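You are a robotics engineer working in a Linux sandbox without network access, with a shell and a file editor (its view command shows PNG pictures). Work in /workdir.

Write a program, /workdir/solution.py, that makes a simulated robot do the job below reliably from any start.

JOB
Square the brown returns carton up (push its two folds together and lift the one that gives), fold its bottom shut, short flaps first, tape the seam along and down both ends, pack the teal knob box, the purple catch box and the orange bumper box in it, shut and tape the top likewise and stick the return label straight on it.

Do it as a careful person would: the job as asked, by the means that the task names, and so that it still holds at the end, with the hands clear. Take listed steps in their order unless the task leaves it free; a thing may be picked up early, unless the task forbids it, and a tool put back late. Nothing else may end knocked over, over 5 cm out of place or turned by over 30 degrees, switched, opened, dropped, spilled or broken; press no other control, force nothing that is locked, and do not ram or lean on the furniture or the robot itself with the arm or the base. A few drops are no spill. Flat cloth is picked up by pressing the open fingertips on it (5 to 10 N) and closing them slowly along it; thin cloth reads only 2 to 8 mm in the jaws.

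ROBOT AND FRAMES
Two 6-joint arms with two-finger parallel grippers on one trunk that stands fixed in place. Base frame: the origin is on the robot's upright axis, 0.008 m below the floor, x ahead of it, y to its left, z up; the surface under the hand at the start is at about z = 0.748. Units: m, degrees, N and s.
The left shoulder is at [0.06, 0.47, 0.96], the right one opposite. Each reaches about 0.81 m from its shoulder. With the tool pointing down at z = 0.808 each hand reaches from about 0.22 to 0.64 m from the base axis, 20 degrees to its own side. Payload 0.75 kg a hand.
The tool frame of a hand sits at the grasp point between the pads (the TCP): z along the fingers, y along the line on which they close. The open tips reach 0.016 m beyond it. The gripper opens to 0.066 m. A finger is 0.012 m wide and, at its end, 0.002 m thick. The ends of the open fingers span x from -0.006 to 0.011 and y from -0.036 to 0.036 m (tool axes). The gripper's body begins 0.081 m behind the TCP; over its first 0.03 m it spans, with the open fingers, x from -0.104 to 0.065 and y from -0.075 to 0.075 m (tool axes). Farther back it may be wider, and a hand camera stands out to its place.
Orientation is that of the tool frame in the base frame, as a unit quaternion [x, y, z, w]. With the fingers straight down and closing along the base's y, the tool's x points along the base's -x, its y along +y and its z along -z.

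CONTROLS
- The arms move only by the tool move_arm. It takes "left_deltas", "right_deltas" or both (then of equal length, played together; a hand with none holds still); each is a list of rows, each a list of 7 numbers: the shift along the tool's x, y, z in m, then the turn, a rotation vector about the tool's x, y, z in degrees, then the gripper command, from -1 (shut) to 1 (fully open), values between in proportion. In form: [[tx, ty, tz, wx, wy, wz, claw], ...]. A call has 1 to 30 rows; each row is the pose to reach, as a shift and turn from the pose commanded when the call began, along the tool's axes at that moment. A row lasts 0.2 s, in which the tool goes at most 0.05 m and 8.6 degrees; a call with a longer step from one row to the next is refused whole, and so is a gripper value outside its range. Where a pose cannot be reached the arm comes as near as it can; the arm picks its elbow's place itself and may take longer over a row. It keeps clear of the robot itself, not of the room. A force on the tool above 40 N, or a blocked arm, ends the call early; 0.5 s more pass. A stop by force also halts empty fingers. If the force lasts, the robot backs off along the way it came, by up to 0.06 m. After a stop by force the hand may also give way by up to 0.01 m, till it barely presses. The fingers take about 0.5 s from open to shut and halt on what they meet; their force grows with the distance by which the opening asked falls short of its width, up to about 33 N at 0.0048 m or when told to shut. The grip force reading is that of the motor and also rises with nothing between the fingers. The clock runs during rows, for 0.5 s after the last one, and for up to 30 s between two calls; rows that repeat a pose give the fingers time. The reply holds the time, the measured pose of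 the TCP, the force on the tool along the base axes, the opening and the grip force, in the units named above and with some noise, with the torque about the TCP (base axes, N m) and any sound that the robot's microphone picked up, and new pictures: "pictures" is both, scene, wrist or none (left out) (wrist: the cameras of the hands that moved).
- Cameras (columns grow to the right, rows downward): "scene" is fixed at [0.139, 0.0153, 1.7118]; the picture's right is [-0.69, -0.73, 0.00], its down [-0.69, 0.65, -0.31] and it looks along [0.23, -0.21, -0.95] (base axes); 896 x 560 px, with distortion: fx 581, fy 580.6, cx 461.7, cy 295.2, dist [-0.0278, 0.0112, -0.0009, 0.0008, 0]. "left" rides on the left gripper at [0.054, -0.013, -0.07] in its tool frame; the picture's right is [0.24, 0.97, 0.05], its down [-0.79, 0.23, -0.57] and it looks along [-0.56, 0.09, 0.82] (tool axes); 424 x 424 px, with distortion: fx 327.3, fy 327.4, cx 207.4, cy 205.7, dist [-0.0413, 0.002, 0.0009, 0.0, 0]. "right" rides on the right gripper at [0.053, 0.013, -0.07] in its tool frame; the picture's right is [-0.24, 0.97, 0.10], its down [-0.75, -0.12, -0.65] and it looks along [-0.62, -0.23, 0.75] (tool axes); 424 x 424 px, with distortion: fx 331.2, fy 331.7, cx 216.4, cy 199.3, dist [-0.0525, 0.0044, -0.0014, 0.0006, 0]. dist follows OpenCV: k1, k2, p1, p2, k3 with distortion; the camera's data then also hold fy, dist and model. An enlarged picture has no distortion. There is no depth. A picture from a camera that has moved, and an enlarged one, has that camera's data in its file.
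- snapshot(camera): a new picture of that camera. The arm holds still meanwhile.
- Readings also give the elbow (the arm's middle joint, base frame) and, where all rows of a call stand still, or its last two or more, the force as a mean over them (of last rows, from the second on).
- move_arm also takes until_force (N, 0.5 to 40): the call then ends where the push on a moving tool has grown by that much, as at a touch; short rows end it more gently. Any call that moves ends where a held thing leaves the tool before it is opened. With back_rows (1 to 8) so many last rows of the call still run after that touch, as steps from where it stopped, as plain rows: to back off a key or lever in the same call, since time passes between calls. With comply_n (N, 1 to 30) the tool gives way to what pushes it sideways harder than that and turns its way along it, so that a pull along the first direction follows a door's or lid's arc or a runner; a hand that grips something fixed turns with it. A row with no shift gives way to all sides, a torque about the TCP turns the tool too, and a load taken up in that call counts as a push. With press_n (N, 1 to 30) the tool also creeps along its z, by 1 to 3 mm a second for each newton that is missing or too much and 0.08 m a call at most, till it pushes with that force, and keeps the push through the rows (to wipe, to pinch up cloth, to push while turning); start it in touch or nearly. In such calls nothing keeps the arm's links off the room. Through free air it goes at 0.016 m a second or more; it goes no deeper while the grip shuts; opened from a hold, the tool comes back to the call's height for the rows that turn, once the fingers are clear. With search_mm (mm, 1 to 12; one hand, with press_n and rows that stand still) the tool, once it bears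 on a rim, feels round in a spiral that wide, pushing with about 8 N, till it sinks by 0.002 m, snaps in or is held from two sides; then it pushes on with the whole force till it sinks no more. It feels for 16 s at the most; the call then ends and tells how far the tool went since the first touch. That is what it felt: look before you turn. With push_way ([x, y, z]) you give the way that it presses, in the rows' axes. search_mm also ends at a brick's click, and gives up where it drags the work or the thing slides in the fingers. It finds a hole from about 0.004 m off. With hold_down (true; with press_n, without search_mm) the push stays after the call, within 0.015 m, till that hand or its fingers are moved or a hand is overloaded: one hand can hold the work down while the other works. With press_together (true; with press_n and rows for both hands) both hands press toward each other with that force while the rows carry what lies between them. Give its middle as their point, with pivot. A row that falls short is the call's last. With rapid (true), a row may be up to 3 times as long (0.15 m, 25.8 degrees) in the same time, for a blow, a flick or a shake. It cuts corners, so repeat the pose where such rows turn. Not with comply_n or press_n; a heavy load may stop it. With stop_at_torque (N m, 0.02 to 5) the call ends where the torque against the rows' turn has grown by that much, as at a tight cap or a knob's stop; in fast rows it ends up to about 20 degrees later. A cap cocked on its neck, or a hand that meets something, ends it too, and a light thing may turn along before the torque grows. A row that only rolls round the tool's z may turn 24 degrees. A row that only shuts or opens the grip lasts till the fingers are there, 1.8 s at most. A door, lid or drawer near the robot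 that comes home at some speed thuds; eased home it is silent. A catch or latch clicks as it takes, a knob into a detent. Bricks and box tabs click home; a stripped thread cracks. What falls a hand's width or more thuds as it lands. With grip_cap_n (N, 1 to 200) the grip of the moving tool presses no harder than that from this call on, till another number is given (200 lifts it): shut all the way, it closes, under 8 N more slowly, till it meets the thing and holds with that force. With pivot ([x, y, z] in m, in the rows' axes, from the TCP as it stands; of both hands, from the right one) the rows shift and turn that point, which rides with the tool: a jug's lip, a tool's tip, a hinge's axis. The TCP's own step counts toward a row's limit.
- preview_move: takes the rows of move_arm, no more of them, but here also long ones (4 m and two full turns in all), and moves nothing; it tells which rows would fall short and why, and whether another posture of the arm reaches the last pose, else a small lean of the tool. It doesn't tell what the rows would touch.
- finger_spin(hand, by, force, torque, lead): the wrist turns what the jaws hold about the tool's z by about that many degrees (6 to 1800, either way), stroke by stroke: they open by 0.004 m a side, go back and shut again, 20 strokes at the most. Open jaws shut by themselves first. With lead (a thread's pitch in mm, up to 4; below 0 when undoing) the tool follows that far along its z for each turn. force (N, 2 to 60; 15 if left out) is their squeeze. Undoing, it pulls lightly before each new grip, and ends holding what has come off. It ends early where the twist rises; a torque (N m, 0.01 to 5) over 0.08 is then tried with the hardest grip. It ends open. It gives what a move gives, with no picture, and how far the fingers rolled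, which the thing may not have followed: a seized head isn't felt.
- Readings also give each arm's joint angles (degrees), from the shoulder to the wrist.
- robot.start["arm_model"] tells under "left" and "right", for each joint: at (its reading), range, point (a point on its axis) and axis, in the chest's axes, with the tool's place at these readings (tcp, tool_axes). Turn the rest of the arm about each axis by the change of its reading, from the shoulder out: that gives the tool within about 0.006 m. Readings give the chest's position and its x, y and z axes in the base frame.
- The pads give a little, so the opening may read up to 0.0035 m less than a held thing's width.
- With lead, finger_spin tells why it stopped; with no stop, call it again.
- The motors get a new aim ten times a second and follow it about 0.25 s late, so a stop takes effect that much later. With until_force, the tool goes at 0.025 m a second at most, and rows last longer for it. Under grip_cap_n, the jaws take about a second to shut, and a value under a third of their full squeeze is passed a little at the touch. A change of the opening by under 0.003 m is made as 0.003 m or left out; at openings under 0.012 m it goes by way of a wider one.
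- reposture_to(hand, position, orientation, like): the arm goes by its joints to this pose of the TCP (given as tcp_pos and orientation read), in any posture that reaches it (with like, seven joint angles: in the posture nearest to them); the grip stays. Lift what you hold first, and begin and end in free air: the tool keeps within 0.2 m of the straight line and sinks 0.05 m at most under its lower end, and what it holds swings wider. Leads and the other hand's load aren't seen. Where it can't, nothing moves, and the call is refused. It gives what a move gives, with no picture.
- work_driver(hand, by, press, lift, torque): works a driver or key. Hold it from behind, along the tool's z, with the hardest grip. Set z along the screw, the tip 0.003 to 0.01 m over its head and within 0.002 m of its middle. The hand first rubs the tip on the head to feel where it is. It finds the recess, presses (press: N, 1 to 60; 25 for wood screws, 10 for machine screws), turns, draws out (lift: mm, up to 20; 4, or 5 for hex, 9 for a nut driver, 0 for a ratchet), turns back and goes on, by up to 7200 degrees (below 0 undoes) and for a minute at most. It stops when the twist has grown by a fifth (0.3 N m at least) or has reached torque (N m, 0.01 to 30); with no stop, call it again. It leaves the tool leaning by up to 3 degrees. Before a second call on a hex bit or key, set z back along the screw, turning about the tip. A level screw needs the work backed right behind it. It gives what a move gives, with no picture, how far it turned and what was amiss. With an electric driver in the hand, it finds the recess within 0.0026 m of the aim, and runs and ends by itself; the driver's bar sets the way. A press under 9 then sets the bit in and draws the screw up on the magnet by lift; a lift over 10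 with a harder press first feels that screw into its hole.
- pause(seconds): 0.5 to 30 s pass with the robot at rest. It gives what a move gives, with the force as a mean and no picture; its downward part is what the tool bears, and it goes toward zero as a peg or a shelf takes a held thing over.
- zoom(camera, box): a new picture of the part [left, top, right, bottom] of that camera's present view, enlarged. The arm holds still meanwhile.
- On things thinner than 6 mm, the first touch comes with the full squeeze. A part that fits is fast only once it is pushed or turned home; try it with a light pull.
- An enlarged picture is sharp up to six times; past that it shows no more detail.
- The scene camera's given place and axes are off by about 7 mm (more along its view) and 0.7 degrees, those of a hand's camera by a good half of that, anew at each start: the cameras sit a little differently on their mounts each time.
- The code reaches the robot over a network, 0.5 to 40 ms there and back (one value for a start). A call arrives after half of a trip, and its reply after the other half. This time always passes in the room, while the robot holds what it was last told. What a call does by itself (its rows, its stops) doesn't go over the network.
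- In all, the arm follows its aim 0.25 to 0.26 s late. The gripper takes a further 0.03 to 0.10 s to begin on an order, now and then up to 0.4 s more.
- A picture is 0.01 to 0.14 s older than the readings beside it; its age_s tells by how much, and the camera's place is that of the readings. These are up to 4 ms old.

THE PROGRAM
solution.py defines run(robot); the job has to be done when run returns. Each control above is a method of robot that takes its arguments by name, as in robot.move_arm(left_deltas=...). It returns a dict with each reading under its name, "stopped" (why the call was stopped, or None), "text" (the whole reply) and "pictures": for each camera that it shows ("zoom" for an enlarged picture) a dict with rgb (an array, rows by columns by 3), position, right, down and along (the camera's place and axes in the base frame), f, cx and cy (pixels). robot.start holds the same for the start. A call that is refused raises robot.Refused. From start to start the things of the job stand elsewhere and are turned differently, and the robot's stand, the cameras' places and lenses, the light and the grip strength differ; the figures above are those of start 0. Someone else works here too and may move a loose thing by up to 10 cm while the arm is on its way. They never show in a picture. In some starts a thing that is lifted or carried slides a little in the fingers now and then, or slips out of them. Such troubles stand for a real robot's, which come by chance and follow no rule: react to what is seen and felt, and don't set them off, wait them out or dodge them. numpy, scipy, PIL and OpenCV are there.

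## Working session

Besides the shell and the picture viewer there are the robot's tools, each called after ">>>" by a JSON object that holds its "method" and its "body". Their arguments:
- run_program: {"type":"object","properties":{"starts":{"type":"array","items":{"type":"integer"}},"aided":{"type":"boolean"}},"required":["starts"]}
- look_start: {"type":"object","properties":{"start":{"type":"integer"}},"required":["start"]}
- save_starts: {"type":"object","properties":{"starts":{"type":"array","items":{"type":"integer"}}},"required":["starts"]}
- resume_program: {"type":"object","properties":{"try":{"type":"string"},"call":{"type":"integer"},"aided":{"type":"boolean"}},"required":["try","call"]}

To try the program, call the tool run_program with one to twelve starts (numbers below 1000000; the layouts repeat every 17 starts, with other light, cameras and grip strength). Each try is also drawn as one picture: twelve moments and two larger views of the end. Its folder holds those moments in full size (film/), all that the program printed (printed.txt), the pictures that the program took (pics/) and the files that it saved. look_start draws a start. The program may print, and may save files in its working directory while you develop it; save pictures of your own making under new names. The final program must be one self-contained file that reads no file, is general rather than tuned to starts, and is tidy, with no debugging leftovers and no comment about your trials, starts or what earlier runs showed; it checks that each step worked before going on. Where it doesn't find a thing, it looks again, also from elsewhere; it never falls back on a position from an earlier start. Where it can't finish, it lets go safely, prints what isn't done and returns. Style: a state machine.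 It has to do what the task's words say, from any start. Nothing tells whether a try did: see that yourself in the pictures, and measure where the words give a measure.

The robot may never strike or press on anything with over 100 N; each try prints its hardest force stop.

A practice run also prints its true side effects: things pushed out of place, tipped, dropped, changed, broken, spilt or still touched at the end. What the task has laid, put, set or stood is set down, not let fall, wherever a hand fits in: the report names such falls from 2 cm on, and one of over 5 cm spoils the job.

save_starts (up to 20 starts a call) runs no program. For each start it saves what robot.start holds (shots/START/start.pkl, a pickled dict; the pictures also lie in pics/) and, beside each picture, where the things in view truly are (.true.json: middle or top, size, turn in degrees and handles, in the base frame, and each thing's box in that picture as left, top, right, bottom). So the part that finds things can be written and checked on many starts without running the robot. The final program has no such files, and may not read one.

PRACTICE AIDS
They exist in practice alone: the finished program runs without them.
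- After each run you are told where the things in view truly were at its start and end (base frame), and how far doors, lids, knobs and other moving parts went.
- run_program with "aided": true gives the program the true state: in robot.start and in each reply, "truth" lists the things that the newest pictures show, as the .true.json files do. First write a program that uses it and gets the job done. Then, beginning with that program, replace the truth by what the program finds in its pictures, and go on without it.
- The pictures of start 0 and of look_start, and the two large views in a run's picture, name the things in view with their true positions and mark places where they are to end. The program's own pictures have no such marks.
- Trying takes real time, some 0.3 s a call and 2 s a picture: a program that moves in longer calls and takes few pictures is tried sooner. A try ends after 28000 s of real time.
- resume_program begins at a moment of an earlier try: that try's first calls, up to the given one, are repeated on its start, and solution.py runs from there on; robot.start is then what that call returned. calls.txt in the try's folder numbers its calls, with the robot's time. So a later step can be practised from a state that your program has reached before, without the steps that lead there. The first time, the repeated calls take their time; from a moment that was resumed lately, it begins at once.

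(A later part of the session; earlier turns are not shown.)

```bash
cd /workdir && cat src/p8_boxes.py src/p9b_label.py
```

```text
# ---------------------------------------------------------------- moving and packing the boxes

# A hold on a box: the hand's azimuth from the box's length, its pitch and its lean to the side.
TABLE_HOLDS = [(end, pitch, sway) for sway in (0, 9, -9) for pitch in (90, 70, 55) for end in (0, 180)]
PACKING_HOLDS = [(0, 65, 0), (180, 65, 0)]
PACKED_END = 0.052  # along the carton; a box beyond it would keep the far flap from being creased
FINGER_ROOM = 0.007  # between two packed boxes
BOX_LIFT = 0.048  # that takes a box clear of the others
HAND_ROOM = 0.05  # between the carton and a box, for that to be picked up


def box_waypoint(box, hold, params=None):
    """The open hand astride a box, a little beyond its middle if it leans."""
    body, = box.model(box.params if params is None else params).slabs
    end, pitch, sway = hold
    local = (body.half[0] - 0.032) * (pitch < 70) * heading(end) + (body.half[2] - 0.015) * Z
    return Waypoint(body.centre + body.axes @ local, body.axes @ aim(end, pitch) @ turn(0, sway), OPEN)


def box_path(box, hold, height, params=None, claw=OPEN):
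    astride = box_waypoint(box, hold, params)._replace(claw=claw)
    return [moved(astride, height * Z), moved(astride, 0.03 * Z), astride]


def hold_ease(mover, hand, box, hold, params=None):
    astride = box_waypoint(box, hold, params)
    return min(mover.ease(hand, [astride], (box.name, TABLE, FLAT, "unknown")) + 0.3,
               mover.ease(hand, [moved(astride, 0.02 * Z), moved(astride, 0.08 * Z)], (box.name,)))


def pick_box(bench, hand, box, choose_hold):
    """Grips a box and lifts it just clear of the others."""
    mover = bench.mover
    bench.approach(box.name, lambda: {hand: box_path(box, choose_hold(), 0.06)})
    hold = choose_hold()
    require(hold_ease(mover, hand, box, hold) > -0.1, f"the {box.name} has come to lie out of the {hand} hand's reach")
    astride, (body,) = box_waypoint(box, hold), box.slabs
    mover.travel(**{hand: box_path(box, hold, 0.06)})
    mover.go(0.05, 2, **{hand: [moved(astride, 0.03 * Z), astride]})
    mover.grip(hand, SHUT, 6, grip_cap_n=14)
    centres = body.centre + np.outer((-0.6, 0, 0.6), body.half[0] * body.axes[:, 0])
    local = (centres - astride.place) @ astride.axes
    box.hold = hold
    bench.lift(hand, Cargo(box.name, 2 * body.half[1], 1, np.c_[local, [0.03] * 3], local[1]), BOX_LIFT)


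def set_box_down(bench, hand, box, params):
    """Lowers the held box to where `params` have it, and rises clear of it."""
    mover = bench.mover
    down = box_waypoint(box, box.hold, params)._replace(claw=SHUT)
    mover.check_hold(hand)
    mover.go(0.06, 2, **{hand: [moved(down, BOX_LIFT * Z), down]})
    TRACE(mover, bench, True, down.place)
    require(mover.error(hand)[2] < 0.017, f"the {box.name} has come down on something")
    mover.grip(hand, claw_for(mover.opening(hand) + 0.006), 3, grip_cap_n=200)
    mover.arms[hand].cargo, box.params = EMPTY, params
    bench.note(box.name)
    mover.shift(0.08, **{hand: BOX_LIFT * Z})


def free_spot(bench, box, suits):
    """The nearest free spot for a box that `suits` rates as good, the hand to take it there, and how easy that is."""
    mover = bench.mover
    neighbours = bench.others(box.name, GUN) + [grown(slab, 0.04) for slab in bench.things[GUN].slabs]
    pick_ease = {(hand, hold): hold_ease(mover, hand, box, hold) for hold in TABLE_HOLDS for hand in HANDS}
    ways = [way for way, ease in pick_ease.items() if ease > min(max(pick_ease.values()) - 0.3, 0.4)]

    def best_way(params):
        return easiest(ways, lambda way: hold_ease(mover, way[0], box, way[1], params))

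    def room(params):
        origin, axes = pose_of(params)
        points = origin + level_grid((-1, -1), (1.1, 1.1), 1, 0.4).reshape(-1, 3) * box.slabs[0].half @ axes.T
        inside = min(cv2.pointPolygonTest(bench.own_area, (float(x), float(y)), True) for x, y, _ in points[::5])
        return min(1 + inside / 0.03, (points[:, 0].min() - bench.edge) / 0.01,
                   min(distance_to(slab, np.vstack([points, points + 0.06 * Z])).min() for slab in neighbours) / 0.012)

    spots = level_grid((-0.21, -0.45), (0.28, 0.22), 0, 0.015).reshape(-1, 3)
    moves = sorted(((*spot[:2], by, 0, 0) for spot in spots for by in range(-90, 91, 30)),
                   key=lambda move: math.hypot(move[0], move[1], move[2] / 2000))
    goal, ease = easiest((box.params + move for move in moves), room, suits, lambda params: best_way(params)[1])
    return goal, best_way(goal)[0][0], ease


def shift_box(bench, box, suits):
    """Moves a box to the nearest free spot that `suits` rates as good."""
    mover = bench.mover
    goal, hand, ease = free_spot(bench, box, suits)
    LOG("shift", box.name, goal - box.params, ease, [hand])
    require(ease > 0.1, f"there is no free spot for the {box.name}")
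    pick_box(bench, hand, box, lambda: easiest(TABLE_HOLDS, lambda hold: hold_ease(mover, hand, box, hold),
                                               lambda hold: hold_ease(mover, hand, box, hold, goal))[0])
    mover.travel(**{hand: box_path(box, box.hold, BOX_LIFT, goal, SHUT)})
    set_box_down(bench, hand, box, goal)


def clear_boxes(bench, slabs, names=BOXES):
    """Moves every box named that reaches into the slabs out of them, if possible to either side of the work."""
    for name in names:
        box = bench.things[name]

        def suits(params):
            gap = min(distance_to(slab, box.model(params).points).min() for slab in slabs)
            return min(0.3 + gap / 0.02, 0.4 if -0.37 < params[1] < -0.04 else 1)

        if name in bench.mover.obstacles and suits(box.params) < 0.3:
            shift_box(bench, box, suits)


def put_box_back(bench, hand):
    box = bench.things[bench.mover.arms[hand].cargo.name]
    bench.mover.travel(**{hand: box_path(box, box.hold, BOX_LIFT, claw=SHUT)})
    set_box_down(bench, hand, box, box.params)


def slot_for(bench, box, aside=1):
    """The held box in the carton: the first two lie across its floor, `aside` of the middle, the third on top of them."""
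    carton = bench.things[CARTON]
    teal, purple = (bench.things[name].slabs[0].half for name in (TEAL, PURPLE))
    along, up = {TEAL: (PACKED_END - teal[1], 0.003), PURPLE: (PACKED_END - 2 * teal[1] - FINGER_ROOM - purple[1], 0.007),
                 ORANGE: (-0.002, 2 * teal[2] + 0.003)}[box.name]
    middle = carton.top(aside * along, HALF_WIDTH - 0.009 - box.slabs[0].half[0])
    return vec(*middle[:2], carton.yaw + 90 - box.hold[0], bench.table + 2 * BOARD + up, box.params[4])


def entry_path(bench, box):
    """The way of the held box down the carton's middle, where the hand passes between the flaps' edges."""
    carton, slot = bench.things[CARTON], slot_for(bench, box, aside=0)
    down = box_waypoint(box, box.hold, slot)._replace(claw=SHUT)
    to_rim = carton.top(up=FLAP) - pose_of(slot)[0]
    return [moved(down, to_rim + 0.025 * Z), moved(down, to_rim - 0.02 * Z), moved(down, (to_rim[2] - 0.05) * Z),
            moved(down, BOX_LIFT * Z)]


def pack_box(bench, box):
    mover = bench.mover

    def best_hold(params=None):
        return easiest(PACKING_HOLDS, lambda hold: hold_ease(mover, RIGHT, box, hold, params))

    def handy(params=None):
        return best_hold(params)[1]

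    if handy() < 0.5:
        if free_spot(bench, box, handy)[2] < 0.25:
            later = BOXES[BOXES.index(box.name) + 1:]
            in_the_way = {name: mover.obstacles.pop(name) for name in later}
            body, = box.model(free_spot(bench, box, handy)[0]).slabs
            mover.obstacles.update(in_the_way)
            clear_boxes(bench, [grown(body, 0.015)], later)
        shift_box(bench, box, handy)
    pick_box(bench, RIGHT, box, lambda: best_hold()[0])
    bench.look(CARTON, [LEFT], step_back=True)
    way_in = bench.approach(CARTON, lambda: {RIGHT: entry_path(bench, box)}, [LEFT])[RIGHT]
    mover.go(0.06, 2, right=way_in[:2])
    require(mover.error(RIGHT)[2] < 0.012, f"the {box.name} does not go into the carton")
    mover.go(0.06, right=way_in[2:])
    bench.glance(CARTON, [LEFT])
    set_box_down(bench, RIGHT, box, slot_for(bench, box))
    mover.go(0.08, right=[waypoint._replace(claw=mover.arms[RIGHT].claw) for waypoint in way_in[::-1]])


# ---------------------------------------------------------------- the label

LABEL_GRIP = vec(-0.046, 0.026, 0)  # from its middle: the corner that overhangs the feeder
LABEL_ASIDE = 0.025  # from the seam to its middle, once it is stuck on
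LABEL_APPROACH = -50  # the fingers' azimuth from its length
LABEL_IN_HAND = aim(LABEL_APPROACH, 0, 90).T
LABEL_SLOPE = 16  # at which it hangs from level fingers
LABEL_HOVER = 0.085


def label_outline(params):
    """The label: x, y, yaw and z of the corner that is gripped, its slope along the fingers and its far end's droop."""
    strips = LABEL_HALF[0] / 3 * turn(1, params[5] * (1 - np.linspace(1, 0, 6) ** 3))[..., 0]
    spine, side = np.cumsum([-LABEL_HALF[0] * X - LABEL_GRIP, *strips], axis=0), LABEL_HALF[1] * Y
    ends = [line_outline(end - side, end + side, 8) for end in spine[::6]]
    sides = [line_outline(start + by, end + by, 2) for start, end in zip(spine, spine[1:]) for by in (-side, side)]
    corner, axes = pose_of(params)
    return assemble(ends + sides, corner, axes @ to_matrix(params[4] * heading(LABEL_APPROACH + 90)))


LABEL_POINTS = label_outline(vec(0, 0, 0, 0, LABEL_SLOPE, 15)).points[::3] @ LABEL_IN_HAND.T
HELD_LABEL = Cargo(LABEL, 0, 0, np.c_[LABEL_POINTS, np.zeros(len(LABEL_POINTS))], upside=LABEL_IN_HAND[:, 2])


def sighted_label(bench, hanging):
    """The label's parameters in the latest views, if they show it hanging over its place on the carton, or lying there."""
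    carton = bench.things[CARTON]
    x, y, z = label_hold(carton, LABEL_HOVER * hanging + 0.002).place
    fitter = Fitter(label_outline, bench.views)
    free = vec(1, 1, 1, *[hanging] * 3)
    fit = fitter.locate([vec(x, y, carton.yaw, z, slope * hanging, 5 * hanging) for slope in (10, LABEL_SLOPE, 22)],
                        vec(0.01, 0.01, 4, 0.004, 8, 6) * free, 0.021, range(-24, 25, 3), 0.003, 2)
    LOG("label", fit - (x, y, carton.yaw, z, 0, 0), fitter.support(fit))
    return fit if fitter.support(fit) > 0.3 else None


def label_hold(carton, up):
    """The left hand with the label over its place."""
    return Waypoint(carton.top(*(LABEL_GRIP + (0, LABEL_ASIDE, up))), carton.axes @ LABEL_IN_HAND.T, SHUT)


def label_path(bench, swing, pitch):
    """The left fingers slide over the label's free corner, lift it off the feeder and bring it over the carton."""
    origin, axes = bench.things[LABEL].pose
    grip = Waypoint(origin + axes @ LABEL_GRIP + LABEL_HEIGHT * Z, axes @ aim(LABEL_APPROACH + swing, pitch, 90), -0.2)
    back, over = -0.03 * axes @ heading(LABEL_APPROACH + swing), label_hold(bench.things[CARTON], LABEL_HOVER)
    return [moved(grip, 1.5 * back + 0.08 * Z), moved(grip, back), grip,
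            moved(grip, 0.125 * Z - 0.03 * axes[:, 0])._replace(claw=SHUT), over._replace(axes=turn(2, swing) @ over.axes)]


def take_label(bench):
    mover = bench.mover
    path = bench.approach(LABEL, lambda: {LEFT: easiest(
        (label_path(bench, swing, pitch) for pitch in (25, 32) for swing in (0, -10, 10)),
        lambda path: mover.ease(LEFT, path, (LABEL, "unknown")))[0]})[LEFT]
    mover.go(0.05, 2, left=path[:3])
    mover.grip(LEFT, SHUT, 3, grip_cap_n=200)
    mover.go(0.035, left=path[3:4])
    mover.arms[LEFT].cargo = HELD_LABEL
    TRACE(mover, bench, True, mover.arms[LEFT].pose[0])
    mover.go(0.08, left=path[4:])


def stick_label(bench):
    """The left hand lays the label on the carton, and lets go while the right fingertips hold its far end down."""
    mover = bench.mover
    mover.travel(left=[label_hold(bench.things[CARTON], LABEL_HOVER)])
    for aside in (-30, 0, -55):
        bench.watch(bench.things[CARTON].top(), [RIGHT], aside)
        carton = bench.look(CARTON, [RIGHT])
        if (hanging := sighted_label(bench, True)) is not None:
            break
        mover.travel(left=[label_hold(carton, LABEL_HOVER)])
    else:
        mover.arms[LEFT].cargo = EMPTY
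        raise Setback("the label is not in the fingers")
    held, turned = mover.arms[LEFT].waypoint, turn(2, carton.yaw - hanging[2])
    low = Waypoint(label_hold(carton, 0.022).place + turned @ (held.place - pose_of(hanging)[0]) * (1, 1, 0), turned @ held.axes, SHUT)
    press = Waypoint(carton.top(0.038, LABEL_ASIDE - 0.01, 0.004), aim(carton.yaw + 110, 50), -0.4, -5 * Z)
    mover.travel(right=[moved(press, 0.08 * Z - 0.08 * carton.across)])
    mover.go(0.04, 2, left=[moved(low, 0.06 * Z), low])
    TRACE(mover, bench, True, carton.top())
    mover.go(0.05, 2, right=[moved(press, 0.03 * Z), moved(press, 0.005 * Z), press])
    TRACE(mover, bench, True, carton.top())
    mover.grip(LEFT, -0.5)
    mover.arms[LEFT].cargo = EMPTY
    mover.shift(0.04, left=-0.04 * low.axes[:, 2])
    mover.shift(left=0.08 * Z + 0.08 * carton.across)
    mover.shift(0.05, right=0.04 * Z)


def label_on_carton(bench):
    """Looks where the label lies on the carton."""
    for aside in (0, -20, 20):
        bench.watch(bench.things[CARTON].top(), aside=aside)
        bench.look(CARTON)
        if (params := sighted_label(bench, False)) is not None:
            return params
    raise Setback("the label is not on the carton")


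def rub_label(bench):
    """Presses the label down from end to end; returns by how many degrees it is askew."""
    corner, axes = pose_of(label_on_carton(bench))
    path = []
    for along in np.linspace(5, -5, 6) / 6 * LABEL_HALF[0]:
        hand = axes @ aim(0, 90)
        press = Waypoint(corner + axes @ (along * X - LABEL_GRIP) - hand @ PAD_MIDDLE, hand, 0.4, -7 * Z)
        path += [moved(press, 0.012 * Z), moved(press, NOUGHT), press, press, press, moved(press, 0.012 * Z)]
    path = [moved(path[0], 0.04 * Z), *path, moved(path[-1], 0.04 * Z)]
    bench.mover.travel(right=path)
    bench.mover.go(0.05, right=path)
    return wrap(label_on_carton(bench)[2] - bench.things[CARTON].yaw)
```

```bash
cd /workdir && cat src/p9c_job.py src/harness.py exp/dev.py
```

```text
# ---------------------------------------------------------------- the job

MOST_SETBACKS = 4  # in one state before the job is given up
MOST_VISITS = 25  # to one state for one task
MOST_MOVES = 7  # of the carton for one task
SQUARING, BOTTOM, TURNING, TOP = "squaring up", "taping the bottom shut", "turning over", "taping the top shut"


class State(enum.Enum):
    SURVEY = enum.auto()
    MAKE_ROOM = enum.auto()
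    OPEN_UP = enum.auto()
    SQUARE = enum.auto()
    SET_IN_PLACE = enum.auto()
    FOLD_SHORT = enum.auto()
    CREASE_SHORT = enum.auto()
    FOLD_LONG = enum.auto()
    TAKE_GUN = enum.auto()
    TAPE = enum.auto()
    RETURN_GUN = enum.auto()
    CHECK_TAPE = enum.auto()
    TURN_OVER = enum.auto()
    PACK = enum.auto()
    TAKE_LABEL = enum.auto()
    STICK_LABEL = enum.auto()
    RUB_LABEL = enum.auto()
    RECOVER = enum.auto()
    WITHDRAW = enum.auto()
    DONE = enum.auto()


class Job:
    """The state machine. Each state has a method of its name that returns the next state.

    A state that finds that its step has not worked raises Setback; it is then begun anew by way of RECOVER.
    """

    def __init__(self, robot):
        self.mover = Mover(robot)
        self.bench = Bench(self.mover)
        self.to_do = [SQUARING, BOTTOM, TURNING, *BOXES, TOP, LABEL]
        self.flaps, self.taping = SHORT_FLAPS + LONG_FLAPS, Taping()  # still to be folded and taped on this side
        self.spot = None  # where the carton is to stand for the next task
        self.gun_home = self.gun_left_at = None
        self.interrupted = State.SURVEY
        self.visits, self.setbacks, self.moves = Counter(), Counter(), Counter()

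    @property
    def carton(self):
        return self.bench.things[CARTON]

    def step(self, state):
        """A state as it is used for the present task."""
        return state, len(self.to_do)

    def in_place(self):
        """Whether the carton stands where the next task can be done."""
        if self.carton.posture != self.spot.posture:
            return False
        return alike(self.carton.params, self.spot.params, 0.8) or self.to_do[0] != TURNING and min(
            standing_ease(self.bench, self.carton), work_ease(self.mover, self.carton)) > 0.35

    def next_work(self):
        """The state that goes on with the carton once it stands in place."""
        if self.to_do[0] not in (BOTTOM, TOP):
            return State.TURN_OVER if self.to_do[0] == TURNING else State.PACK
        if not self.flaps:
            return State.TAKE_GUN
        if self.flaps[0] in LONG_FLAPS:
            return State.FOLD_LONG
        return State.FOLD_SHORT if self.carton.flaps[self.flaps[0]] < HALF_FOLDED else State.CREASE_SHORT

    def holds(self, name):
        return any(arm.cargo.name == name for arm in self.mover.arms.values())

    def advance(self, state):
        """Carries out a state and returns the next one."""
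        self.visits[self.step(state)] += state not in (State.RECOVER, State.WITHDRAW)
        try:
            require(self.visits[self.step(state)] <= MOST_VISITS, "the work does not get on")
            return getattr(self, state.name.lower())()
        except Exception as trouble:  # whatever it is, the hands are to let go safely
            return self.set_back(state, trouble)

    def set_back(self, state, trouble):
        """Counts a setback; after too many in one step, the job is wound up."""
        print(f"Setback in {state.name}: {trouble}")
        if state is not State.RECOVER:
            self.interrupted = state
        self.setbacks[self.step(self.interrupted)] += 1
        if self.setbacks[self.step(self.interrupted)] > MOST_SETBACKS:
            if self.interrupted is State.WITHDRAW:
                return State.DONE
            self.interrupted = State.WITHDRAW
        return State.RECOVER

    def survey(self):
        for hand in HANDS:
            self.mover.anchor(hand)
        self.bench.survey(self.setbacks[self.step(State.SURVEY)])
        self.gun_home = self.gun_left_at = self.bench.things[GUN].params
        LOG("edge", self.bench.edge)
        return State.MAKE_ROOM

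    def make_room(self):
        bench = self.bench
        goal = place_to_open(bench)
        LOG("drag", (goal - bench.things[FLAT].params)[:2])
        clear_boxes(bench, opening_room(self.mover, goal))
        if np.linalg.norm(goal - bench.things[FLAT].params) > 0.01:
            drag_flat(bench, goal)
        return State.OPEN_UP

    def open_up(self):
        pop_open(self.bench, (0, -0.0015, 0.001)[self.setbacks[self.step(State.OPEN_UP)] % 3])
        return State.SQUARE

    def square(self):
        overfold(self.bench)
        require(abs(self.carton.corner - 90) < 10, "the carton is not square")
        self.to_do.remove(SQUARING)
        return State.SET_IN_PLACE

    def set_in_place(self):
        bench, carton, task = self.bench, self.carton, self.to_do[0]
        if self.spot is None:
            self.spot = turning_spot(bench, carton) if task == TURNING else work_spot(bench, BOTTOM_UP if task == BOTTOM else UPRIGHT)
        if self.in_place():
            return self.next_work()
        self.moves[task] += 1
        require(self.moves[task] <= MOST_MOVES, "the carton does not come to stand where it should")
        if task in (BOTTOM, TEAL) and min(carton.flaps[LONG_FLAPS]) < UNFOLDED:
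            stand = next_stand(bench, self.spot)
            clear_boxes(bench, [stand.footprint(), self.spot.footprint(HAND_ROOM)])
            carry_by_flap(bench, stand)
        else:
            stand = self.spot
            clear_boxes(bench, sliding_room(carton, stand) + turning_room(stand) * (task == TURNING), [name for name in BOXES if name in self.to_do])
            slide(bench, stand)
        return State.SET_IN_PLACE

    def fold_short(self):
        fold_flap(self.bench, self.flaps[0])
        return State.SET_IN_PLACE

    def crease_short(self):
        enough = CREASED[self.flaps[0]] - 2 * self.setbacks[self.step(State.CREASE_SHORT)]
        require(crease_flap(self.bench, self.flaps[0]) >= enough, "a short flap has sprung back")
        self.flaps.pop(0)
        return State.SET_IN_PLACE

    def fold_long(self):
        fold_flap(self.bench, self.flaps[0])
        self.flaps.pop(0)
        return State.SET_IN_PLACE

    def take_gun(self):
        if not self.holds(GUN):
            grip_gun(self.bench)
            found = self.bench.things[GUN].params
            if self.gun_left_at is not None and not alike(found, self.gun_left_at):
                self.gun_home = found  # someone else has given it a new place
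            self.gun_left_at = None
            lift_gun(self.bench)
        return State.TAPE if self.taping.to_do else State.RETURN_GUN

    def tape(self):
        if not self.holds(GUN):
            return State.TAKE_GUN
        if self.in_place():
            tape_seam(self.bench, self.taping)
        return State.RETURN_GUN

    def return_gun(self):
        if self.holds(GUN):
            lay_gun(self.bench, self.gun_home)
        found = self.bench.look(GUN, [RIGHT]).params
        if not alike(found, self.gun_home, 1.8):
            return State.TAKE_GUN
        self.gun_left_at = found
        return State.CHECK_TAPE

    def check_tape(self):
        if self.taping.to_do:
            return State.SET_IN_PLACE
        self.taping.to_do = missing_strokes(self.bench, self.taping)
        require(not self.taping.to_do, "some tape is missing")
        self.flaps, self.taping, self.spot = SHORT_FLAPS + LONG_FLAPS, Taping(), None
        return State.SET_IN_PLACE if self.to_do.pop(0) == BOTTOM else State.TAKE_LABEL

    def turn_over(self):
        if self.in_place():
            clear_boxes(self.bench, turning_room(self.carton))
            turn_over(self.bench)
        if self.carton.posture == UPRIGHT:
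            self.to_do.remove(TURNING)
            self.spot = None
        return State.SET_IN_PLACE

    def pack(self):
        pack_box(self.bench, self.bench.things[self.to_do[0]])
        self.to_do.pop(0)
        return State.PACK if self.to_do[0] in BOXES else State.FOLD_SHORT

    def take_label(self):
        take_label(self.bench)
        return State.STICK_LABEL

    def stick_label(self):
        if not self.holds(LABEL):
            return State.TAKE_LABEL
        stick_label(self.bench)
        return State.RUB_LABEL

    def rub_label(self):
        if abs(rub_label(self.bench)) < 5:
            self.to_do.remove(LABEL)
        return State.WITHDRAW

    def recover(self):
        self.bench.free_hands()
        for hand, arm in self.mover.arms.items():
            if arm.cargo.name in BOXES:
                put_box_back(self.bench, hand)
        if self.interrupted is not State.WITHDRAW:
            self.bench.find_carton()
        if self.interrupted in (State.OPEN_UP, State.SQUARE):
            return State.OPEN_UP if CARTON in self.bench.things else State.MAKE_ROOM
        if self.interrupted in (State.FOLD_SHORT, State.CREASE_SHORT, State.FOLD_LONG, State.PACK):
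            return State.SET_IN_PLACE
        return self.interrupted

    def withdraw(self):
        if self.holds(GUN):
            lay_gun(self.bench, self.gun_home)
        for hand, arm in self.mover.arms.items():
            if arm.cargo is not EMPTY:
                self.mover.let_down([hand])
                self.bench.free_hands()
        self.bench.park()
        return State.DONE




# ======== DEV HARNESS
import pickle, time, json, traceback, base64, zlib, io
np.set_printoptions(precision=3, suppress=True, linewidth=220)
_log = open('log.txt', 'w'); _T = {'t': 0, 'n': 0, 'truth': {}, 'views': 0, 'w0': time.time()}
def LOG(*a):
    _log.write(f"[{_T['n']} {_T['t']:.0f}] " + ' '.join(f'{x:.3g}' if isinstance(x, (float, np.floating)) else '(' + ' '.join(f'{v:.3f}' if abs(v) < 2 and v else f'{v:.0f}' for v in x.ravel()) + ')' if isinstance(x, np.ndarray) else str(x) for x in a) + (TELL(a) if a[0] in ('carton', 'find', 'T') else '') + '\n'); _log.flush()
def TELL(a):
    T = _T['truth']; o = []
    if a[0] == 'find':
        t = T.get({FLAT: 'c', GUN: 'red tape gun'}.get(a[1], a[1]))
        return f" | {t['centre']} {t['yaw']}" if t else ''
    for k, t in T.items():
        if 'now' in t and k[:2] == 'c ' and abs(t['now']) > 1.5 and 'back wall' not in k and 'right wall' not in k: o.append(''.join(w[0] for w in k.split()[1:3]).upper() + f"={t['now']:.0f}")
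        elif k == 'c': o.append(f"{t['centre']} y{t['yaw']} t{t['tilt']}")
    return ' | ' + ' '.join(sorted(o)) if o else ''
def TRACE(mover, bench, shot=False, at=None):
    e = [((mover.true_pose(h)[0] - mover.arms[h].pose[0]) * 1000).round() + 0.0 for h in HANDS]
    if shot: bench.eyes.scene((mover.true_pose(LEFT)[0] + mover.true_pose(RIGHT)[0]) / 2 if at is None else at, 0.25)
    g, c, o = _T['truth'].get('red tape gun'), _T['truth'].get('c'), []
    if shot and g and c and mover.arms[RIGHT].cargo.name == GUN:
        k = bench.things[CARTON]; yaw = k.yaw + wrap(c['yaw'] - k.yaw, 180); al, ac = heading(yaw), heading(yaw + 90)
        mid = c['centre'] + ac * 0.0768 * np.sign((k.centre - c['centre']) @ ac) + 0.0525 * Z
        u = unit(vec(*g['centre']) - g['handles'][0]); v = unit(np.cross(u, ac)); rol = g['centre'] + 0.1295 * u - 0.0755 * v - mid
        p, ax = mover.true_pose(RIGHT); nom = (p + ax @ HELD_GUN.nose - k.top()) @ k.axes; tr = vec(rol @ al, rol @ ac, rol[2])
        o = ['ROL', str((tr * 1000).round().astype(int).tolist()).replace(' ', ''), 'd', str(((tr - nom) * 1000).round().astype(int).tolist()).replace(' ', ''), f"lean{math.degrees(math.atan2(u @ al, -u[2])) - 10.4:.0f} t{g['tilt']} w{mover.opening(RIGHT) * 1000:.1f} g{mover.reading['right_grasp_force']:.0f}"]
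    LOG('T' if shot else 't', *[str(x.astype(int).tolist()).replace(' ','') for x in e], *o)
class Spy:
    def __init__(s, r):
        s._r = r; s.Refused = r.Refused; s.start = r.start; s.note(r.start)
    def note(s, r):
        _T['t'] = r.get('time_s', _T['t'])
        if r.get('truth'): _T['truth'] = {**_T['truth'], **{t['name'].replace('brown returns carton', 'c').strip(): t for t in r['truth']}}
        if 'left_tcp_pos' in r:
            with open('readings.txt', 'a') as f: f.write(json.dumps([_T['n']] + [r.get(h + k) for h in HANDS for k in ('_tcp_pos', '_force', '_gripper_width')], default=list) + '\n')
        ex = {k: v for k, v in r.items() if not k.startswith(('left_', 'right_', 'chest')) and 'allow' not in k and 'taken' not in k and 'times;' not in k and k not in ('text', 'pictures', 'truth', 'time_s', 'arm_model', 'stops so far') and v is not None}
        if ex: LOG('  !!', ex)
        return r
    def __getattr__(s, name):
        def call(**k):
            _T['n'] += 1
            if name in ('move_arm', 'pause'): _T['truth'] = {}
            return s.note(getattr(s._r, name)(**k))
        return call
def DUMP(tag, views, **extra):
    out = []
    for v in views:
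        d = dict(v.__dict__); d['fields'] = {}; d['rgb'] = cv2.imencode('.png', v.rgb)[1]; out.append(d)
    if 'others' in extra: extra['others'] = [tuple(s) for s in extra['others']]
    pickle.dump((out, extra), open(f"look_{_T['n']:03d}_{tag}.pkl", 'wb'))
_view = Eyes.view
def _view2(s, *a):
    v = _view(s, *a); v.truth = _T['truth']; return v
Eyes.view = _view2
class _P(pickle.Pickler):
    def persistent_id(s, o):
        if isinstance(o, Spy): return ('robot',)
        if o is EMPTY: return ('g', 'EMPTY')
        if isinstance(o, type) and globals().get(o.__name__) is o: return ('g', o.__name__)
        if isinstance(o, Thing): return ('thing', o.name, o.params)
        if isinstance(o, np.ndarray) and o.dtype == np.uint8: return ('img', o.shape)
class _U(pickle.Unpickler):
    def persistent_load(s, k):
        if k[0] == 'robot': return s.robot
        if k[0] == 'g': return globals()[k[1]]
        if k[0] == 'img': return np.zeros(k[1], np.uint8)
        t = things_of_the_job()[k[1]]; t.params = k[2]; return t
def SAVE(tag, obj):
    with open(f"state_{_T['n']:03d}.pkl", 'wb') as f: _P(f).dump((_T['n'], tag, obj))
    LOG('==== STATE', tag)
def RESTORE(robot):
    u = _U(io.BytesIO(zlib.decompress(base64.b64decode(STATE)))); u.robot = robot; _T['n'], tag, obj = u.load(); return tag, obj
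_S = []
def SPOT(*a):
    if a: return _S.append(float(a[0]))
    o = _S.copy(); _S.clear(); return o
_play = Mover.play
def _play2(s, steps, *a, **k):
    _play(s, steps, *a, **k)
    if 'left_moment' in s.reading:
        with open('kp.txt', 'a') as f:
            for h in steps:
                p, ax = s.arms[h].sent; qr = s.read_joints(h)
                f.write(json.dumps([h, nearest(inverse(h, p + TIPS_PAST_TCP * ax[:, 2], ax), qr), qr, s.reading[h + '_force'], s.reading[h + '_moment'], _T['n']], default=list) + '\n')
Mover.play = _play2
_sb = Job.set_back
def _sb2(job, state, e):
    LOG('FAIL', '<'.join(f.name for f in traceback.extract_tb(e.__traceback__)[:0:-1] if f.name not in ('play', '_play2', 'require')), repr(e)[:150]); job.bench.eyes.scene(vec(0.42, -0.15, 0.8), 0.4); LOG('T')
    if not isinstance(e, (Setback, job.mover.robot.Refused)): LOG(traceback.format_exc()[-400:]); return State.DONE
    return _sb(job, state, e)
Job.set_back = _sb2
def run(robot):
    robot = Spy(robot)
    if STATE: tag, job = RESTORE(robot); state = State[tag]
    else: job, state = Job(robot), State.SURVEY
    for _ in range(170):
        SAVE(state.name, job)
        if state.name in (STOP, 'DONE'): break
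        state = job.advance(state)
    LOG('TODO', job.to_do)
def print(*a): LOG('PRINT', *a)
```

```bash
cd /workdir && cat exp/t_packed.py && python3 exp/t_packed.py '092*'; cat ed.py; cat F; cat PP; ls runs | tail -15
```

```text
import re,glob,pickle,numpy as np,sys
for d in sorted(sum((glob.glob('runs/'+a) for a in sys.argv[1:]),[])):
    n=[int(l[1:].split()[0]) for l in open(d+'/log.txt') if 'STATE FOLD_SHORT' in l or 'STATE PACK' in l]
    L=[(int(l[1:].split()[0]),l.split()[-1]) for l in open(d+'/log.txt') if '==== STATE' in l]
    n=[b[0] for a,b in zip(L,L[1:]) if a[1]=='PACK' and b[1]=='FOLD_SHORT']
    if not n: continue
    f=[f for f in sorted(glob.glob(d+'/look_*_carton.pkl')) if int(f.split('_')[-2])>n[0]][0]
    T={}
    for v in pickle.load(open(f,'rb'))[0]: T.update(v['truth'])
    c=T['c']; y=(c['yaw']+90)%180-90; a=np.radians(y); al=np.array([np.cos(a),np.sin(a),0]); ac=np.array([-np.sin(a),np.cos(a),0]); o=[]
    for k in ('teal knob box','purple catch box','orange bumper box'):
        if k in T:
            t=T[k]; e=(np.array(t['centre'])-c['centre'])*1000; o.append(f"{k[0]} u{e@al:.0f} v{e@ac-76.8*np.sign(e@ac):.0f} yaw{(t['yaw']-y)%180-90:.0f} t{t['tilt']} top{(t['foot_top_z'][1]-c['centre'][2])*1000-50:.0f} {'x'.join(str(round(s*1000)) for s in t['size'])};")
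    print(d[5:].replace('start',''),*o)
092_209 t u31 v22 yaw-1 t6 top-53 97x56x39; p u-33 v19 yaw-1 t8 top-54 108x54x37; o u-1 v27 yaw-1 t3 top-24 86x48x32;
092_211 t u33 v24 yaw-1 t7 top-56 90x52x36; p u-23 v17 yaw-2 t6 top-60 100x50x34; o u4 v28 yaw-1 t4 top-30 80x45x30;
092_215 t u30 v23 yaw0 t7 top-57 87x51x35; p u-27 v18 yaw2 t7 top-60 97x49x33; o u1 v30 yaw0 t3 top-31 78x44x29;
092_220 t u33 v23 yaw0 t6 top-55 93x54x37; p u-30 v21 yaw0 t7 top-57 104x52x35; o u2 v32 yaw1 t3 top-27 83x47x31;
092_234 t u29 v25 yaw-2 t6 top-54 95x55x38; p u-33 v19 yaw0 t8 top-56 106x53x36; o u-2 v28 yaw-1 t3 top-26 84x47x32;
092_239 t u27 v29 yaw0 t6 top-57 90x52x36; p u-33 v24 yaw0 t8 top-58 100x50x34; o u-4 v34 yaw0 t2 top-31 80x45x30;
092_241 t u27 v21 yaw-1 t6 top-59 88x51x35; p u-29 v18 yaw0 t7 top-60 97x49x33; o u-1 v29 yaw0 t3 top-32 78x44x29;
092_242 t u28 v22 yaw-1 t6 top-54 96x56x39; p u-40 v17 yaw-1 t0 top-59 107x54x36; o u-4 v27 yaw-1 t1 top-26 86x48x32;
092_246 t u31 v23 yaw-1 t6 top-55 93x54x37; p u-31 v22 yaw0 t8 top-57 103x52x35; o u0 v29 yaw-1 t3 top-27 82x46x31;
def sub(f,*pairs):
    import glob
    f=glob.glob(f'/workdir/src/{f}_*.py')[0] if not f.endswith('.py') else f
    s=open(f).read()
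    for a,b in zip(pairs[::2],pairs[1::2]):
        if s.count(a)!=1: print('!! count',s.count(a),f,repr(a[:70])); continue
        s=s.replace(a,b)
    open(f,'w').write(s)
def put(f,text):
    "replace the def/class (same indent and name) by text"
    import glob,re
    f=glob.glob(f'/workdir/src/{f}_*.py')[0]; s=open(f).read(); text=text.strip('\n')+'\n'
    ind,kind,name=re.match(r'( *)(def|class) (\w+)',text).groups()
    m=list(re.finditer(rf'^{ind}{kind} {name}\b.*\n(?:(?:\n*{ind} +.*\n))*',s,re.M))
    if len(m)!=1: return print('!! put',len(m),name)
    open(f,'w').write(s[:m[0].start()]+text+s[m[0].end():])
def cut(f,name,ind=''):
    import glob,re
    f=glob.glob(f'/workdir/src/{f}_*.py')[0]; s=open(f).read()
    s,n=re.subn(rf'^{ind}(def|class) {name}\b.*\n(?:(?:\n*{ind} +.*\n))*\n*','',s,flags=re.M)
    if n!=1: print('!! cut',n,name)
    open(f,'w').write(s)
if __name__=='__main__':
    import sys,re,glob
    s=''.join(open(f).read() for f in sorted(glob.glob('/workdir/src/p[0-9]*.py')))
    for name in sys.argv[1:]:
        for m in re.finditer(rf'^( *)(?:def|class) {name}\b.*\n(?:(?:\n*\1 +.*\n))*',s,re.M): print(m.group(0))
#!/bin/bash
# F start from to : terse log lines
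W=${W:-230} ./G $1 $2 $3 | sed 's/ t90//; s/^\[\([0-9]*\) [0-9]*\]/\1/; s/  !! {.heard.://; s/\.0\b//g' | grep -v "!! {'stopped"; echo
#!/usr/bin/env python3
# PP glob: pop attempts: real force estimate (right), readings, outcome
exec(open('/workdir/off.py').read())
import re,json
for d in sorted(glob.glob('runs/'+sys.argv[1])):
    if not os.path.exists(d+'/kp.txt'): continue
    K={}
    for l in open(d+'/kp.txt'):
        h,qc,qr,f,mo,n=json.loads(l); K[h,n]=(np.array(qc),np.array(qr),np.array(f))
    L=open(d+'/log.txt').read().split('==== STATE ')
    for part in L:
        if not part.startswith('OPEN_UP') or ' miss ' not in part: continue
        tail=part[part.rindex(' miss '):]; o=[]
        for m in list(re.finditer(r'\[(\d+) \d+\] T \[.*?LW=(\d+).* t(\d+)',tail))[:int(sys.argv[2]) if len(sys.argv)>2 else 2]:
            n=int(m[1])-1; n0=n0 if o else n; qc,qr,f=K[RIGHT,n]; p=forward(RIGHT,qr)[0]-SHOULDER[RIGHT]
            o.append(f"P{np.radians(qc[0]-qr[0]-0.13)*70/p[0]:.0f} f{np.linalg.norm(K[LEFT,n][2]):.0f}/{np.linalg.norm(f):.0f} LW{m[2]}"+(f" t{m[3]}" if m[3]!='0' else ''))
        if o: print(d[5:].replace('start',''),f"r{p[0]:.2f} pitch{math.degrees(math.asin(-forward(RIGHT,K[RIGHT,n0][1])[1][2,2])):.0f}/{math.degrees(math.asin(-forward(LEFT,K[LEFT,n0][1])[1][2,2])):.0f} {K[LEFT,n0][2].round().astype(int)}",*o,sep='; ')
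091_start215
091_start220
091_start236
092_start209
092_start211
092_start215
092_start220
092_start234
092_start236
092_start239
092_start241
092_start242
092_start246
092_start247
092_start252
```

```bash
cd /workdir && cat src/p9_tape.py
```

```text
# ---------------------------------------------------------------- taping

GUN_WEIGHT = 4.4
GUN_GRIP = vec(-0.044, -0.017, -0.014)  # where the fingertips take the handle
GUN_HANG = GUN_GRIP - (0.003, 0, 0)  # where they hold it once it hangs
GUN_CREEP = 0.007  # how far it has slid on in them by the time it is laid down
GUN_BALLS = np.array([(x, -0.017, 0, 0.02) for x in (-0.135, -0.1, -0.065, -0.03)]
                     + [(*(GUN_ROLL + 0.028 * heading(way)), 0.032) for way in range(0, 360, 72)]
                     + [(0.11, -0.033, 0, 0.022)] + [(*(GUN_ROLLER + z * Z), 0.015) for z in (-0.016, 0.016)])
WALL = END_FACE + ROLLER_RADIUS
TAPE_DOWN = 0.053
HANDIEST_SPOT = vec(0.345, -0.165, -33)  # x, y and yaw of the carton that suit both arms' reach best

# Lifted by its handle, the gun swings in the fingers until the handle meets the hand's camera.
GUN_IN_HAND = aim(0, 51).T
HELD_GUN = Cargo(GUN, 2 * GUN_HANDLE.half[1], GUN_WEIGHT, np.c_[(GUN_BALLS[:, :3] - GUN_HANG) @ GUN_IN_HAND.T, GUN_BALLS[:, 3]],
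                 -GUN_IN_HAND @ GUN_HANG, GUN_IN_HAND @ (GUN_ROLLER - GUN_HANG), GUN_IN_HAND[:, 2])

# A stroke of the roller has stations (along, up, lean) on the way in, on the carton and on the
# way out, the force with which it bears (along, up), the rips that are heard if the tape takes
# and the spots (along, up) where the tape is then seen. Bearing on an end wall makes the gun
# twist in the jaws, so there the hand twists against that.
Stroke = namedtuple("Stroke", "way_in run way_out force rips spots twist", defaults=[0])
UP_FAR_END = Stroke([(WALL + 0.035, -0.03, 0), (WALL + 0.02, -TAPE_DOWN, 0)],
                    [(WALL - 0.003, -TAPE_DOWN, 0), (WALL - 0.003, -0.006, 2)], [(WALL + 0.005, 0, 3), (WALL, 0.032, 6)],
                    (-4.5, 0), 2, [(END_FACE + 0.001, up) for up in (-0.015, -0.035)], 6)
FAR_SEAM = Stroke([(0.097, 0.032, 8)], [(0.097, ROLLER_RADIUS, 8), (0.025, ROLLER_RADIUS, 8)], [(0.025, 0.034, 8)],
                  (0, -9), 2, [(along, 0.004) for along in (0.1, 0.08, 0.06, 0.04, 0.02)])
NEAR_SEAM = Stroke([(0.025, 0.034, 40)], [(0.03, ROLLER_RADIUS, 40), (-0.108, ROLLER_RADIUS, 52)], [(-0.112, 0.026, 56)],
                   (0, -10.5), 5, [(-along, 0.004) for along in (0, 0.02, 0.04, 0.06, 0.08, 0.1)])
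DOWN_NEAR_END = Stroke([(-WALL - 0.02, 0.022, 56), (-WALL - 0.02, -0.016, 57)],
                       [(-WALL, -0.016, 58), (-WALL, -TAPE_DOWN - 0.007, 58)],
                       [(-WALL - 0.025, -TAPE_DOWN + 0.005, 55), (-WALL - 0.025, 0.02, 48), (-WALL, 0.06, 35)],
                       (4.5, 0), 2, [(-END_FACE - 0.001, up) for up in (-0.015, -0.035)], -6)
FIRST_HALF, SECOND_HALF = [UP_FAR_END, FAR_SEAM], [NEAR_SEAM, DOWN_NEAR_END]
STROKES = FIRST_HALF + SECOND_HALF


class Taping:
    """One side's strokes: those still to be made, and those made, by whether the tape was heard to take."""

    def __init__(self):
        self.to_do, self.taken, self.missed = STROKES.copy(), [], []


def roller_at(carton, along, up, lean, roller):
    """The hand's waypoint with the roller, given in its axes, at a place on the carton and the gun leaning back."""
    nose = sin(lean) * carton.along - cos(lean) * Z
    axes = np.column_stack([nose, np.cross(nose, carton.across), -carton.across]) @ GUN_IN_HAND.T
    return Waypoint(carton.top(along, 0, up) - axes @ roller, axes, SHUT, bend=1 if lean < 25 else -1)


def roller_path(carton, strokes, roller=HELD_GUN.nose):
    return [roller_at(carton, *station, roller) for stroke in strokes for station in stroke.way_in + stroke.run + stroke.way_out]


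def sight_gun(bench):
    """Looks how far the gun has swung in the fingers, which sets its roller aside."""
    arm = bench.mover.arms[RIGHT]
    place, axes = bench.mover.true_pose(RIGHT)

    def pose(params):
        gun_axes = axes @ to_matrix(np.r_[0, params[2:]]) @ GUN_IN_HAND
        return place - gun_axes @ (GUN_HANG + params[0] * X + params[1] * Z), gun_axes

    views = [bench.eyes.scene(bench.things[CARTON].top(), 0.3), bench.eyes.wrist(LEFT)]
    gun, arm.cargo = arm.cargo, EMPTY
    fitter = Fitter(lambda params: assemble([GUN_SHAPE], *pose(params)), list(map(bench.eyes.correct, views)), bench.others())
    arm.cargo = gun
    swung, = fitter.search([vec(0, 0, swing, 0) for swing in range(-24, 13)], blur=0.002)
    fit = fitter.refine(swung, vec(0.003, 0.003, 2, 2))
    origin, gun_axes = pose(fit)
    aside = ((origin + gun_axes @ GUN_ROLLER - place) @ axes - gun.nose) @ gun.upside
    LOG("gun", fit, fitter.support(fit), aside)
    if fitter.support(fit) > 0.22:
        arm.cargo = gun._replace(nose=gun.nose + aside * gun.upside)


def flap_holds(carton):
    """Ways for the open left fingertips to come down on both long flaps and press them shut."""
    for along, pitch in itertools.product((-0.04, -0.055, -0.07), (45, 40, 35)):
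        yield [Waypoint(carton.top(along, 0, up), aim(carton.yaw - 12, pitch), claw, -press * Z) for up, claw, press in
               ((0.1, OPEN, 0), (0.045, OPEN, 0), (0.025, 0.6, 5), (0.004, 0.5, 13))]


def side_holds(carton):
    """Ways for the back of a left finger to press on the carton's top edge; its tip would pierce the board."""
    for swing, pitch in itertools.product((52, 47, 42), (19, 22)):
        down = Waypoint(carton.top(-0.02, 0.052, 0.005), aim(carton.yaw - swing, pitch, -90), SHUT, -11 * Z - carton.along)
        yield [moved(down, 0.06 * Z + 0.02 * carton.across), moved(down, 0.01 * Z), down]


def best_left_hold(mover, carton, ways):
    return easiest(ways(carton), lambda path: mover.ease(LEFT, path, (FLAT, CARTON)))


def work_ease(mover, carton):
    """Rates a place for the standing carton by how easily the hands fold and tape it there."""
    arm = mover.arms[RIGHT]
    cargo, arm.cargo = arm.cargo, EMPTY
    eases = [best_left_hold(mover, carton, ways)[1] for ways in (flap_holds, side_holds)]
    eases += [best_fold(mover, carton, side)[1] for side in (FAR_END, LEFT_SIDE)]
    arm.cargo = HELD_GUN
    eases += [mover.ease(RIGHT, roller_path(carton, half), (CARTON, GUN, *BOXES)) for half in (FIRST_HALF, SECOND_HALF)]
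    arm.cargo = cargo
    return min(eases)


def work_spot(bench, posture):
    """The standing carton at a place where the hands can fold and tape it."""
    return nearest_stand(bench, HANDIEST_SPOT, posture, lambda place: [bearing(RIGHT, place) - 80],
                         lambda carton: [carton.footprint(HAND_ROOM)], functools.partial(work_ease, bench.mover))


def gun_path(mover, params):
    """From above the gun's handle down to the grip on it."""
    origin, axes = pose_of(params)
    grips = [Waypoint(origin + axes @ GUN_GRIP + GUN_HALF_THICKNESS * Z, aim(params[2] + twist, pitch), 0.5)
             for twist in (0, 6, -6) for pitch in (55, 62, 70, 78)]
    return easiest(([moved(grip, 0.1 * Z), moved(grip, 0.04 * Z), grip] for grip in grips),
                   lambda path: mover.ease(RIGHT, path, (GUN, TABLE, CARTON)))[0]


def grip_gun(bench):
    mover = bench.mover
    mover.go(0.07, 2, **bench.approach(GUN, lambda: {RIGHT: gun_path(mover, bench.things[GUN].params)}))
    mover.grip(RIGHT, SHUT, 6, grip_cap_n=20)


def lift_gun(bench):
    """Lifts the gun in a grip that lets it swing onto its rest, then grips it with all force."""
    bench.lift(RIGHT, HELD_GUN, 0.09)
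    bench.mover.grip(RIGHT, SHUT, grip_cap_n=200)


def lay_gun(bench, params):
    mover = bench.mover
    mover.arms[RIGHT].cargo = EMPTY
    path = gun_path(mover, slid(params, -GUN_CREEP * heading(params[2])))
    mover.arms[RIGHT].cargo = HELD_GUN
    lowering = [moved(path[-1], up * Z)._replace(claw=SHUT) for up in (0.06, 0.01, 0)]
    mover.travel(right=lowering)
    mover.go(0.07, 2, right=lowering)
    mover.arms[RIGHT].cargo, bench.things[GUN].params = EMPTY, params
    bench.note(GUN)
    mover.grip(RIGHT, path[-1].claw)
    mover.go(right=path[::-1])


def roll(bench, stroke, taping):
    """Feels for the carton with the roller and runs it through a stroke; returns whether the tape was heard to take.

    A stroke that has missed before is made harder, and then a little to either side.
    """
    mover, carton, arm = bench.mover, bench.things[CARTON], bench.mover.arms[RIGHT]
    misses = taping.missed.count(stroke)
    twist = turn(2, stroke.twist * (1 + 0.7 * min(misses, 2)))
    sideways = (0, 0, 0.011, -0.011)[misses % 4]
    force = stroke.force[0] * carton.along + stroke.force[1] * Z
    mover.sounds.clear()
    mover.go(0.06, 2, right=roller_path(carton, [stroke], arm.cargo.nose)[:1])
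    sight_gun(bench)
    way_in, run, way_out = ([roller_at(carton, *station, arm.cargo.nose + sideways * arm.cargo.upside) for station in part]
                            for part in stroke[:3])
    mover.go(0.06, right=way_in)
    off = -mover.error(RIGHT) * Z * bool(stroke.twist)
    mover.go(0.06, 0, right=[moved(run[0], off)])

    def bear_on(waypoints, speed):
        mover.go(speed, right=[Waypoint(waypoint.place + off, waypoint.axes @ twist, SHUT, force) for waypoint in waypoints])

    for _ in range(8):
        bear_on(run[:1], 0.04)
        error, to_roller = mover.error(RIGHT), run[0].axes @ arm.cargo.nose
        above = (error + off) @ (to_roller / to_roller[2] if stroke.twist else Z)
        LOG("  bear", vec((error + off) @ carton.across, above))
        require(abs(above) < 0.021, "the roller has missed its place on the carton")
        miss = (-0.7 * above if stroke.twist else error[2] + 0.003) * Z - 0.6 * (error + off) @ carton.across * carton.across
        off += miss
        if np.linalg.norm(miss) < 0.003 or off @ unit(force) > 0.027:
            break
    TRACE(mover, bench, True, carton.top())
    bear_on(run, 0.015)
    TRACE(mover, bench, True, carton.top())
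    mover.check_hold(RIGHT)
    mover.go(0.06, 0, right=way_out)
    LOG("rips", mover.sounds.count("rip"))
    taken = mover.sounds.count("rip") >= stroke.rips
    (taping.taken if taken else taping.missed).append(stroke)
    return taken


def tape_seam(bench, taping):
    """Makes the strokes that are still to be made, while the left hand holds the carton."""
    mover = bench.mover
    mover.travel(right=roller_path(bench.things[CARTON], taping.to_do[:1]))
    ways = flap_holds if taping.to_do[0] in FIRST_HALF else side_holds
    hold = bench.approach(CARTON, lambda: {LEFT: best_left_hold(mover, bench.things[CARTON], ways)[0]})[LEFT]
    mover.go(0.05, 2, left=hold)
    require(mover.error(LEFT)[2] < 0.008, "the long flaps do not go down")
    bench.rivals = [bench.things[CARTON]]
    bench.note(CARTON, bench.things[CARTON].with_flaps(LONG_FLAPS, 90))
    bench.glance(CARTON, [LEFT])
    for stroke in taping.to_do.copy():
        if stroke == NEAR_SEAM and ways is flap_holds:
            lifted, hold = moved(hold[-1], 0.04 * Z), best_left_hold(mover, bench.things[CARTON], side_holds)[0]
            mover.go(0.08, left=[lifted, *hold])
            mover.change_wrist(RIGHT, roller_path(bench.things[CARTON], SECOND_HALF, mover.arms[RIGHT].cargo.nose))
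        taken = roll(bench, stroke, taping)
        if not taken:
            mover.go(0.06, 0, right=roller_path(bench.things[CARTON], [stroke])[:1])
            bench.glance(CARTON, [LEFT])
            taken = roll(bench, stroke, taping)
        carton = bench.things[CARTON]
        if stroke == FAR_SEAM and not carton.taped:
            require(taken, "the tape has not taken")
            bench.note(CARTON, Carton(carton.posture, carton.params, taped=True))
        taping.to_do.remove(stroke)
    mover.go(0.08, left=hold[::-1])
    bench.rivals = []


def looks_bare(carton, views, along, up):
    """Whether all views of a spot on the seam's line show it in the colour that the board has to its sides."""
    spot = carton.top(along, 0, up)
    points = spot + np.multiply.outer([(-0.013, -0.006, 0.006, 0.013), (-0.055, -0.043, 0.043, 0.055)], carton.across)
    contrasts = []
    for view in views:
        seen = view.sees(points)
        if seen.any(1).all() and unit(view.place - spot) @ (Z if up > 0 else np.sign(along) * carton.along) > 0.3:
            tone = np.log(sample(view.rgb, view.project(points)) + 10.0)
            tape, board = (np.median(tints[shown]) for tints, shown in zip(tone[..., 0] - tone[..., 2], seen))
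            contrasts.append(abs(tape - board))
    SPOT(round(max(contrasts, default=-1), 2))
    return max(contrasts, default=1) < 0.22


def missing_strokes(bench, taping):
    """Looks at the seam and at both ends; returns the strokes from the first to the last that has left no tape.

    Glare can hide tape, so a stroke that has twice been heard to take counts as done.
    """
    views = []
    for aside in (0, -20, 20):
        carton = bench.things[CARTON]
        for hand, end, swing in ((RIGHT, 1, -55), (LEFT, -1, 15)):
            bench.watch(carton.top(end * END_FACE), [hand], swing + aside, end * carton.along)
        carton = bench.look(CARTON)
        views += bench.views
        bare = [index for index, stroke in enumerate(STROKES) for spot in stroke.spots
                if taping.taken.count(stroke) < 2 and looks_bare(carton, views, *spot)]
        LOG("bare", bare, SPOT())
        if not bare:
            return []
    return STROKES[bare[0]:bare[-1] + 1]
```

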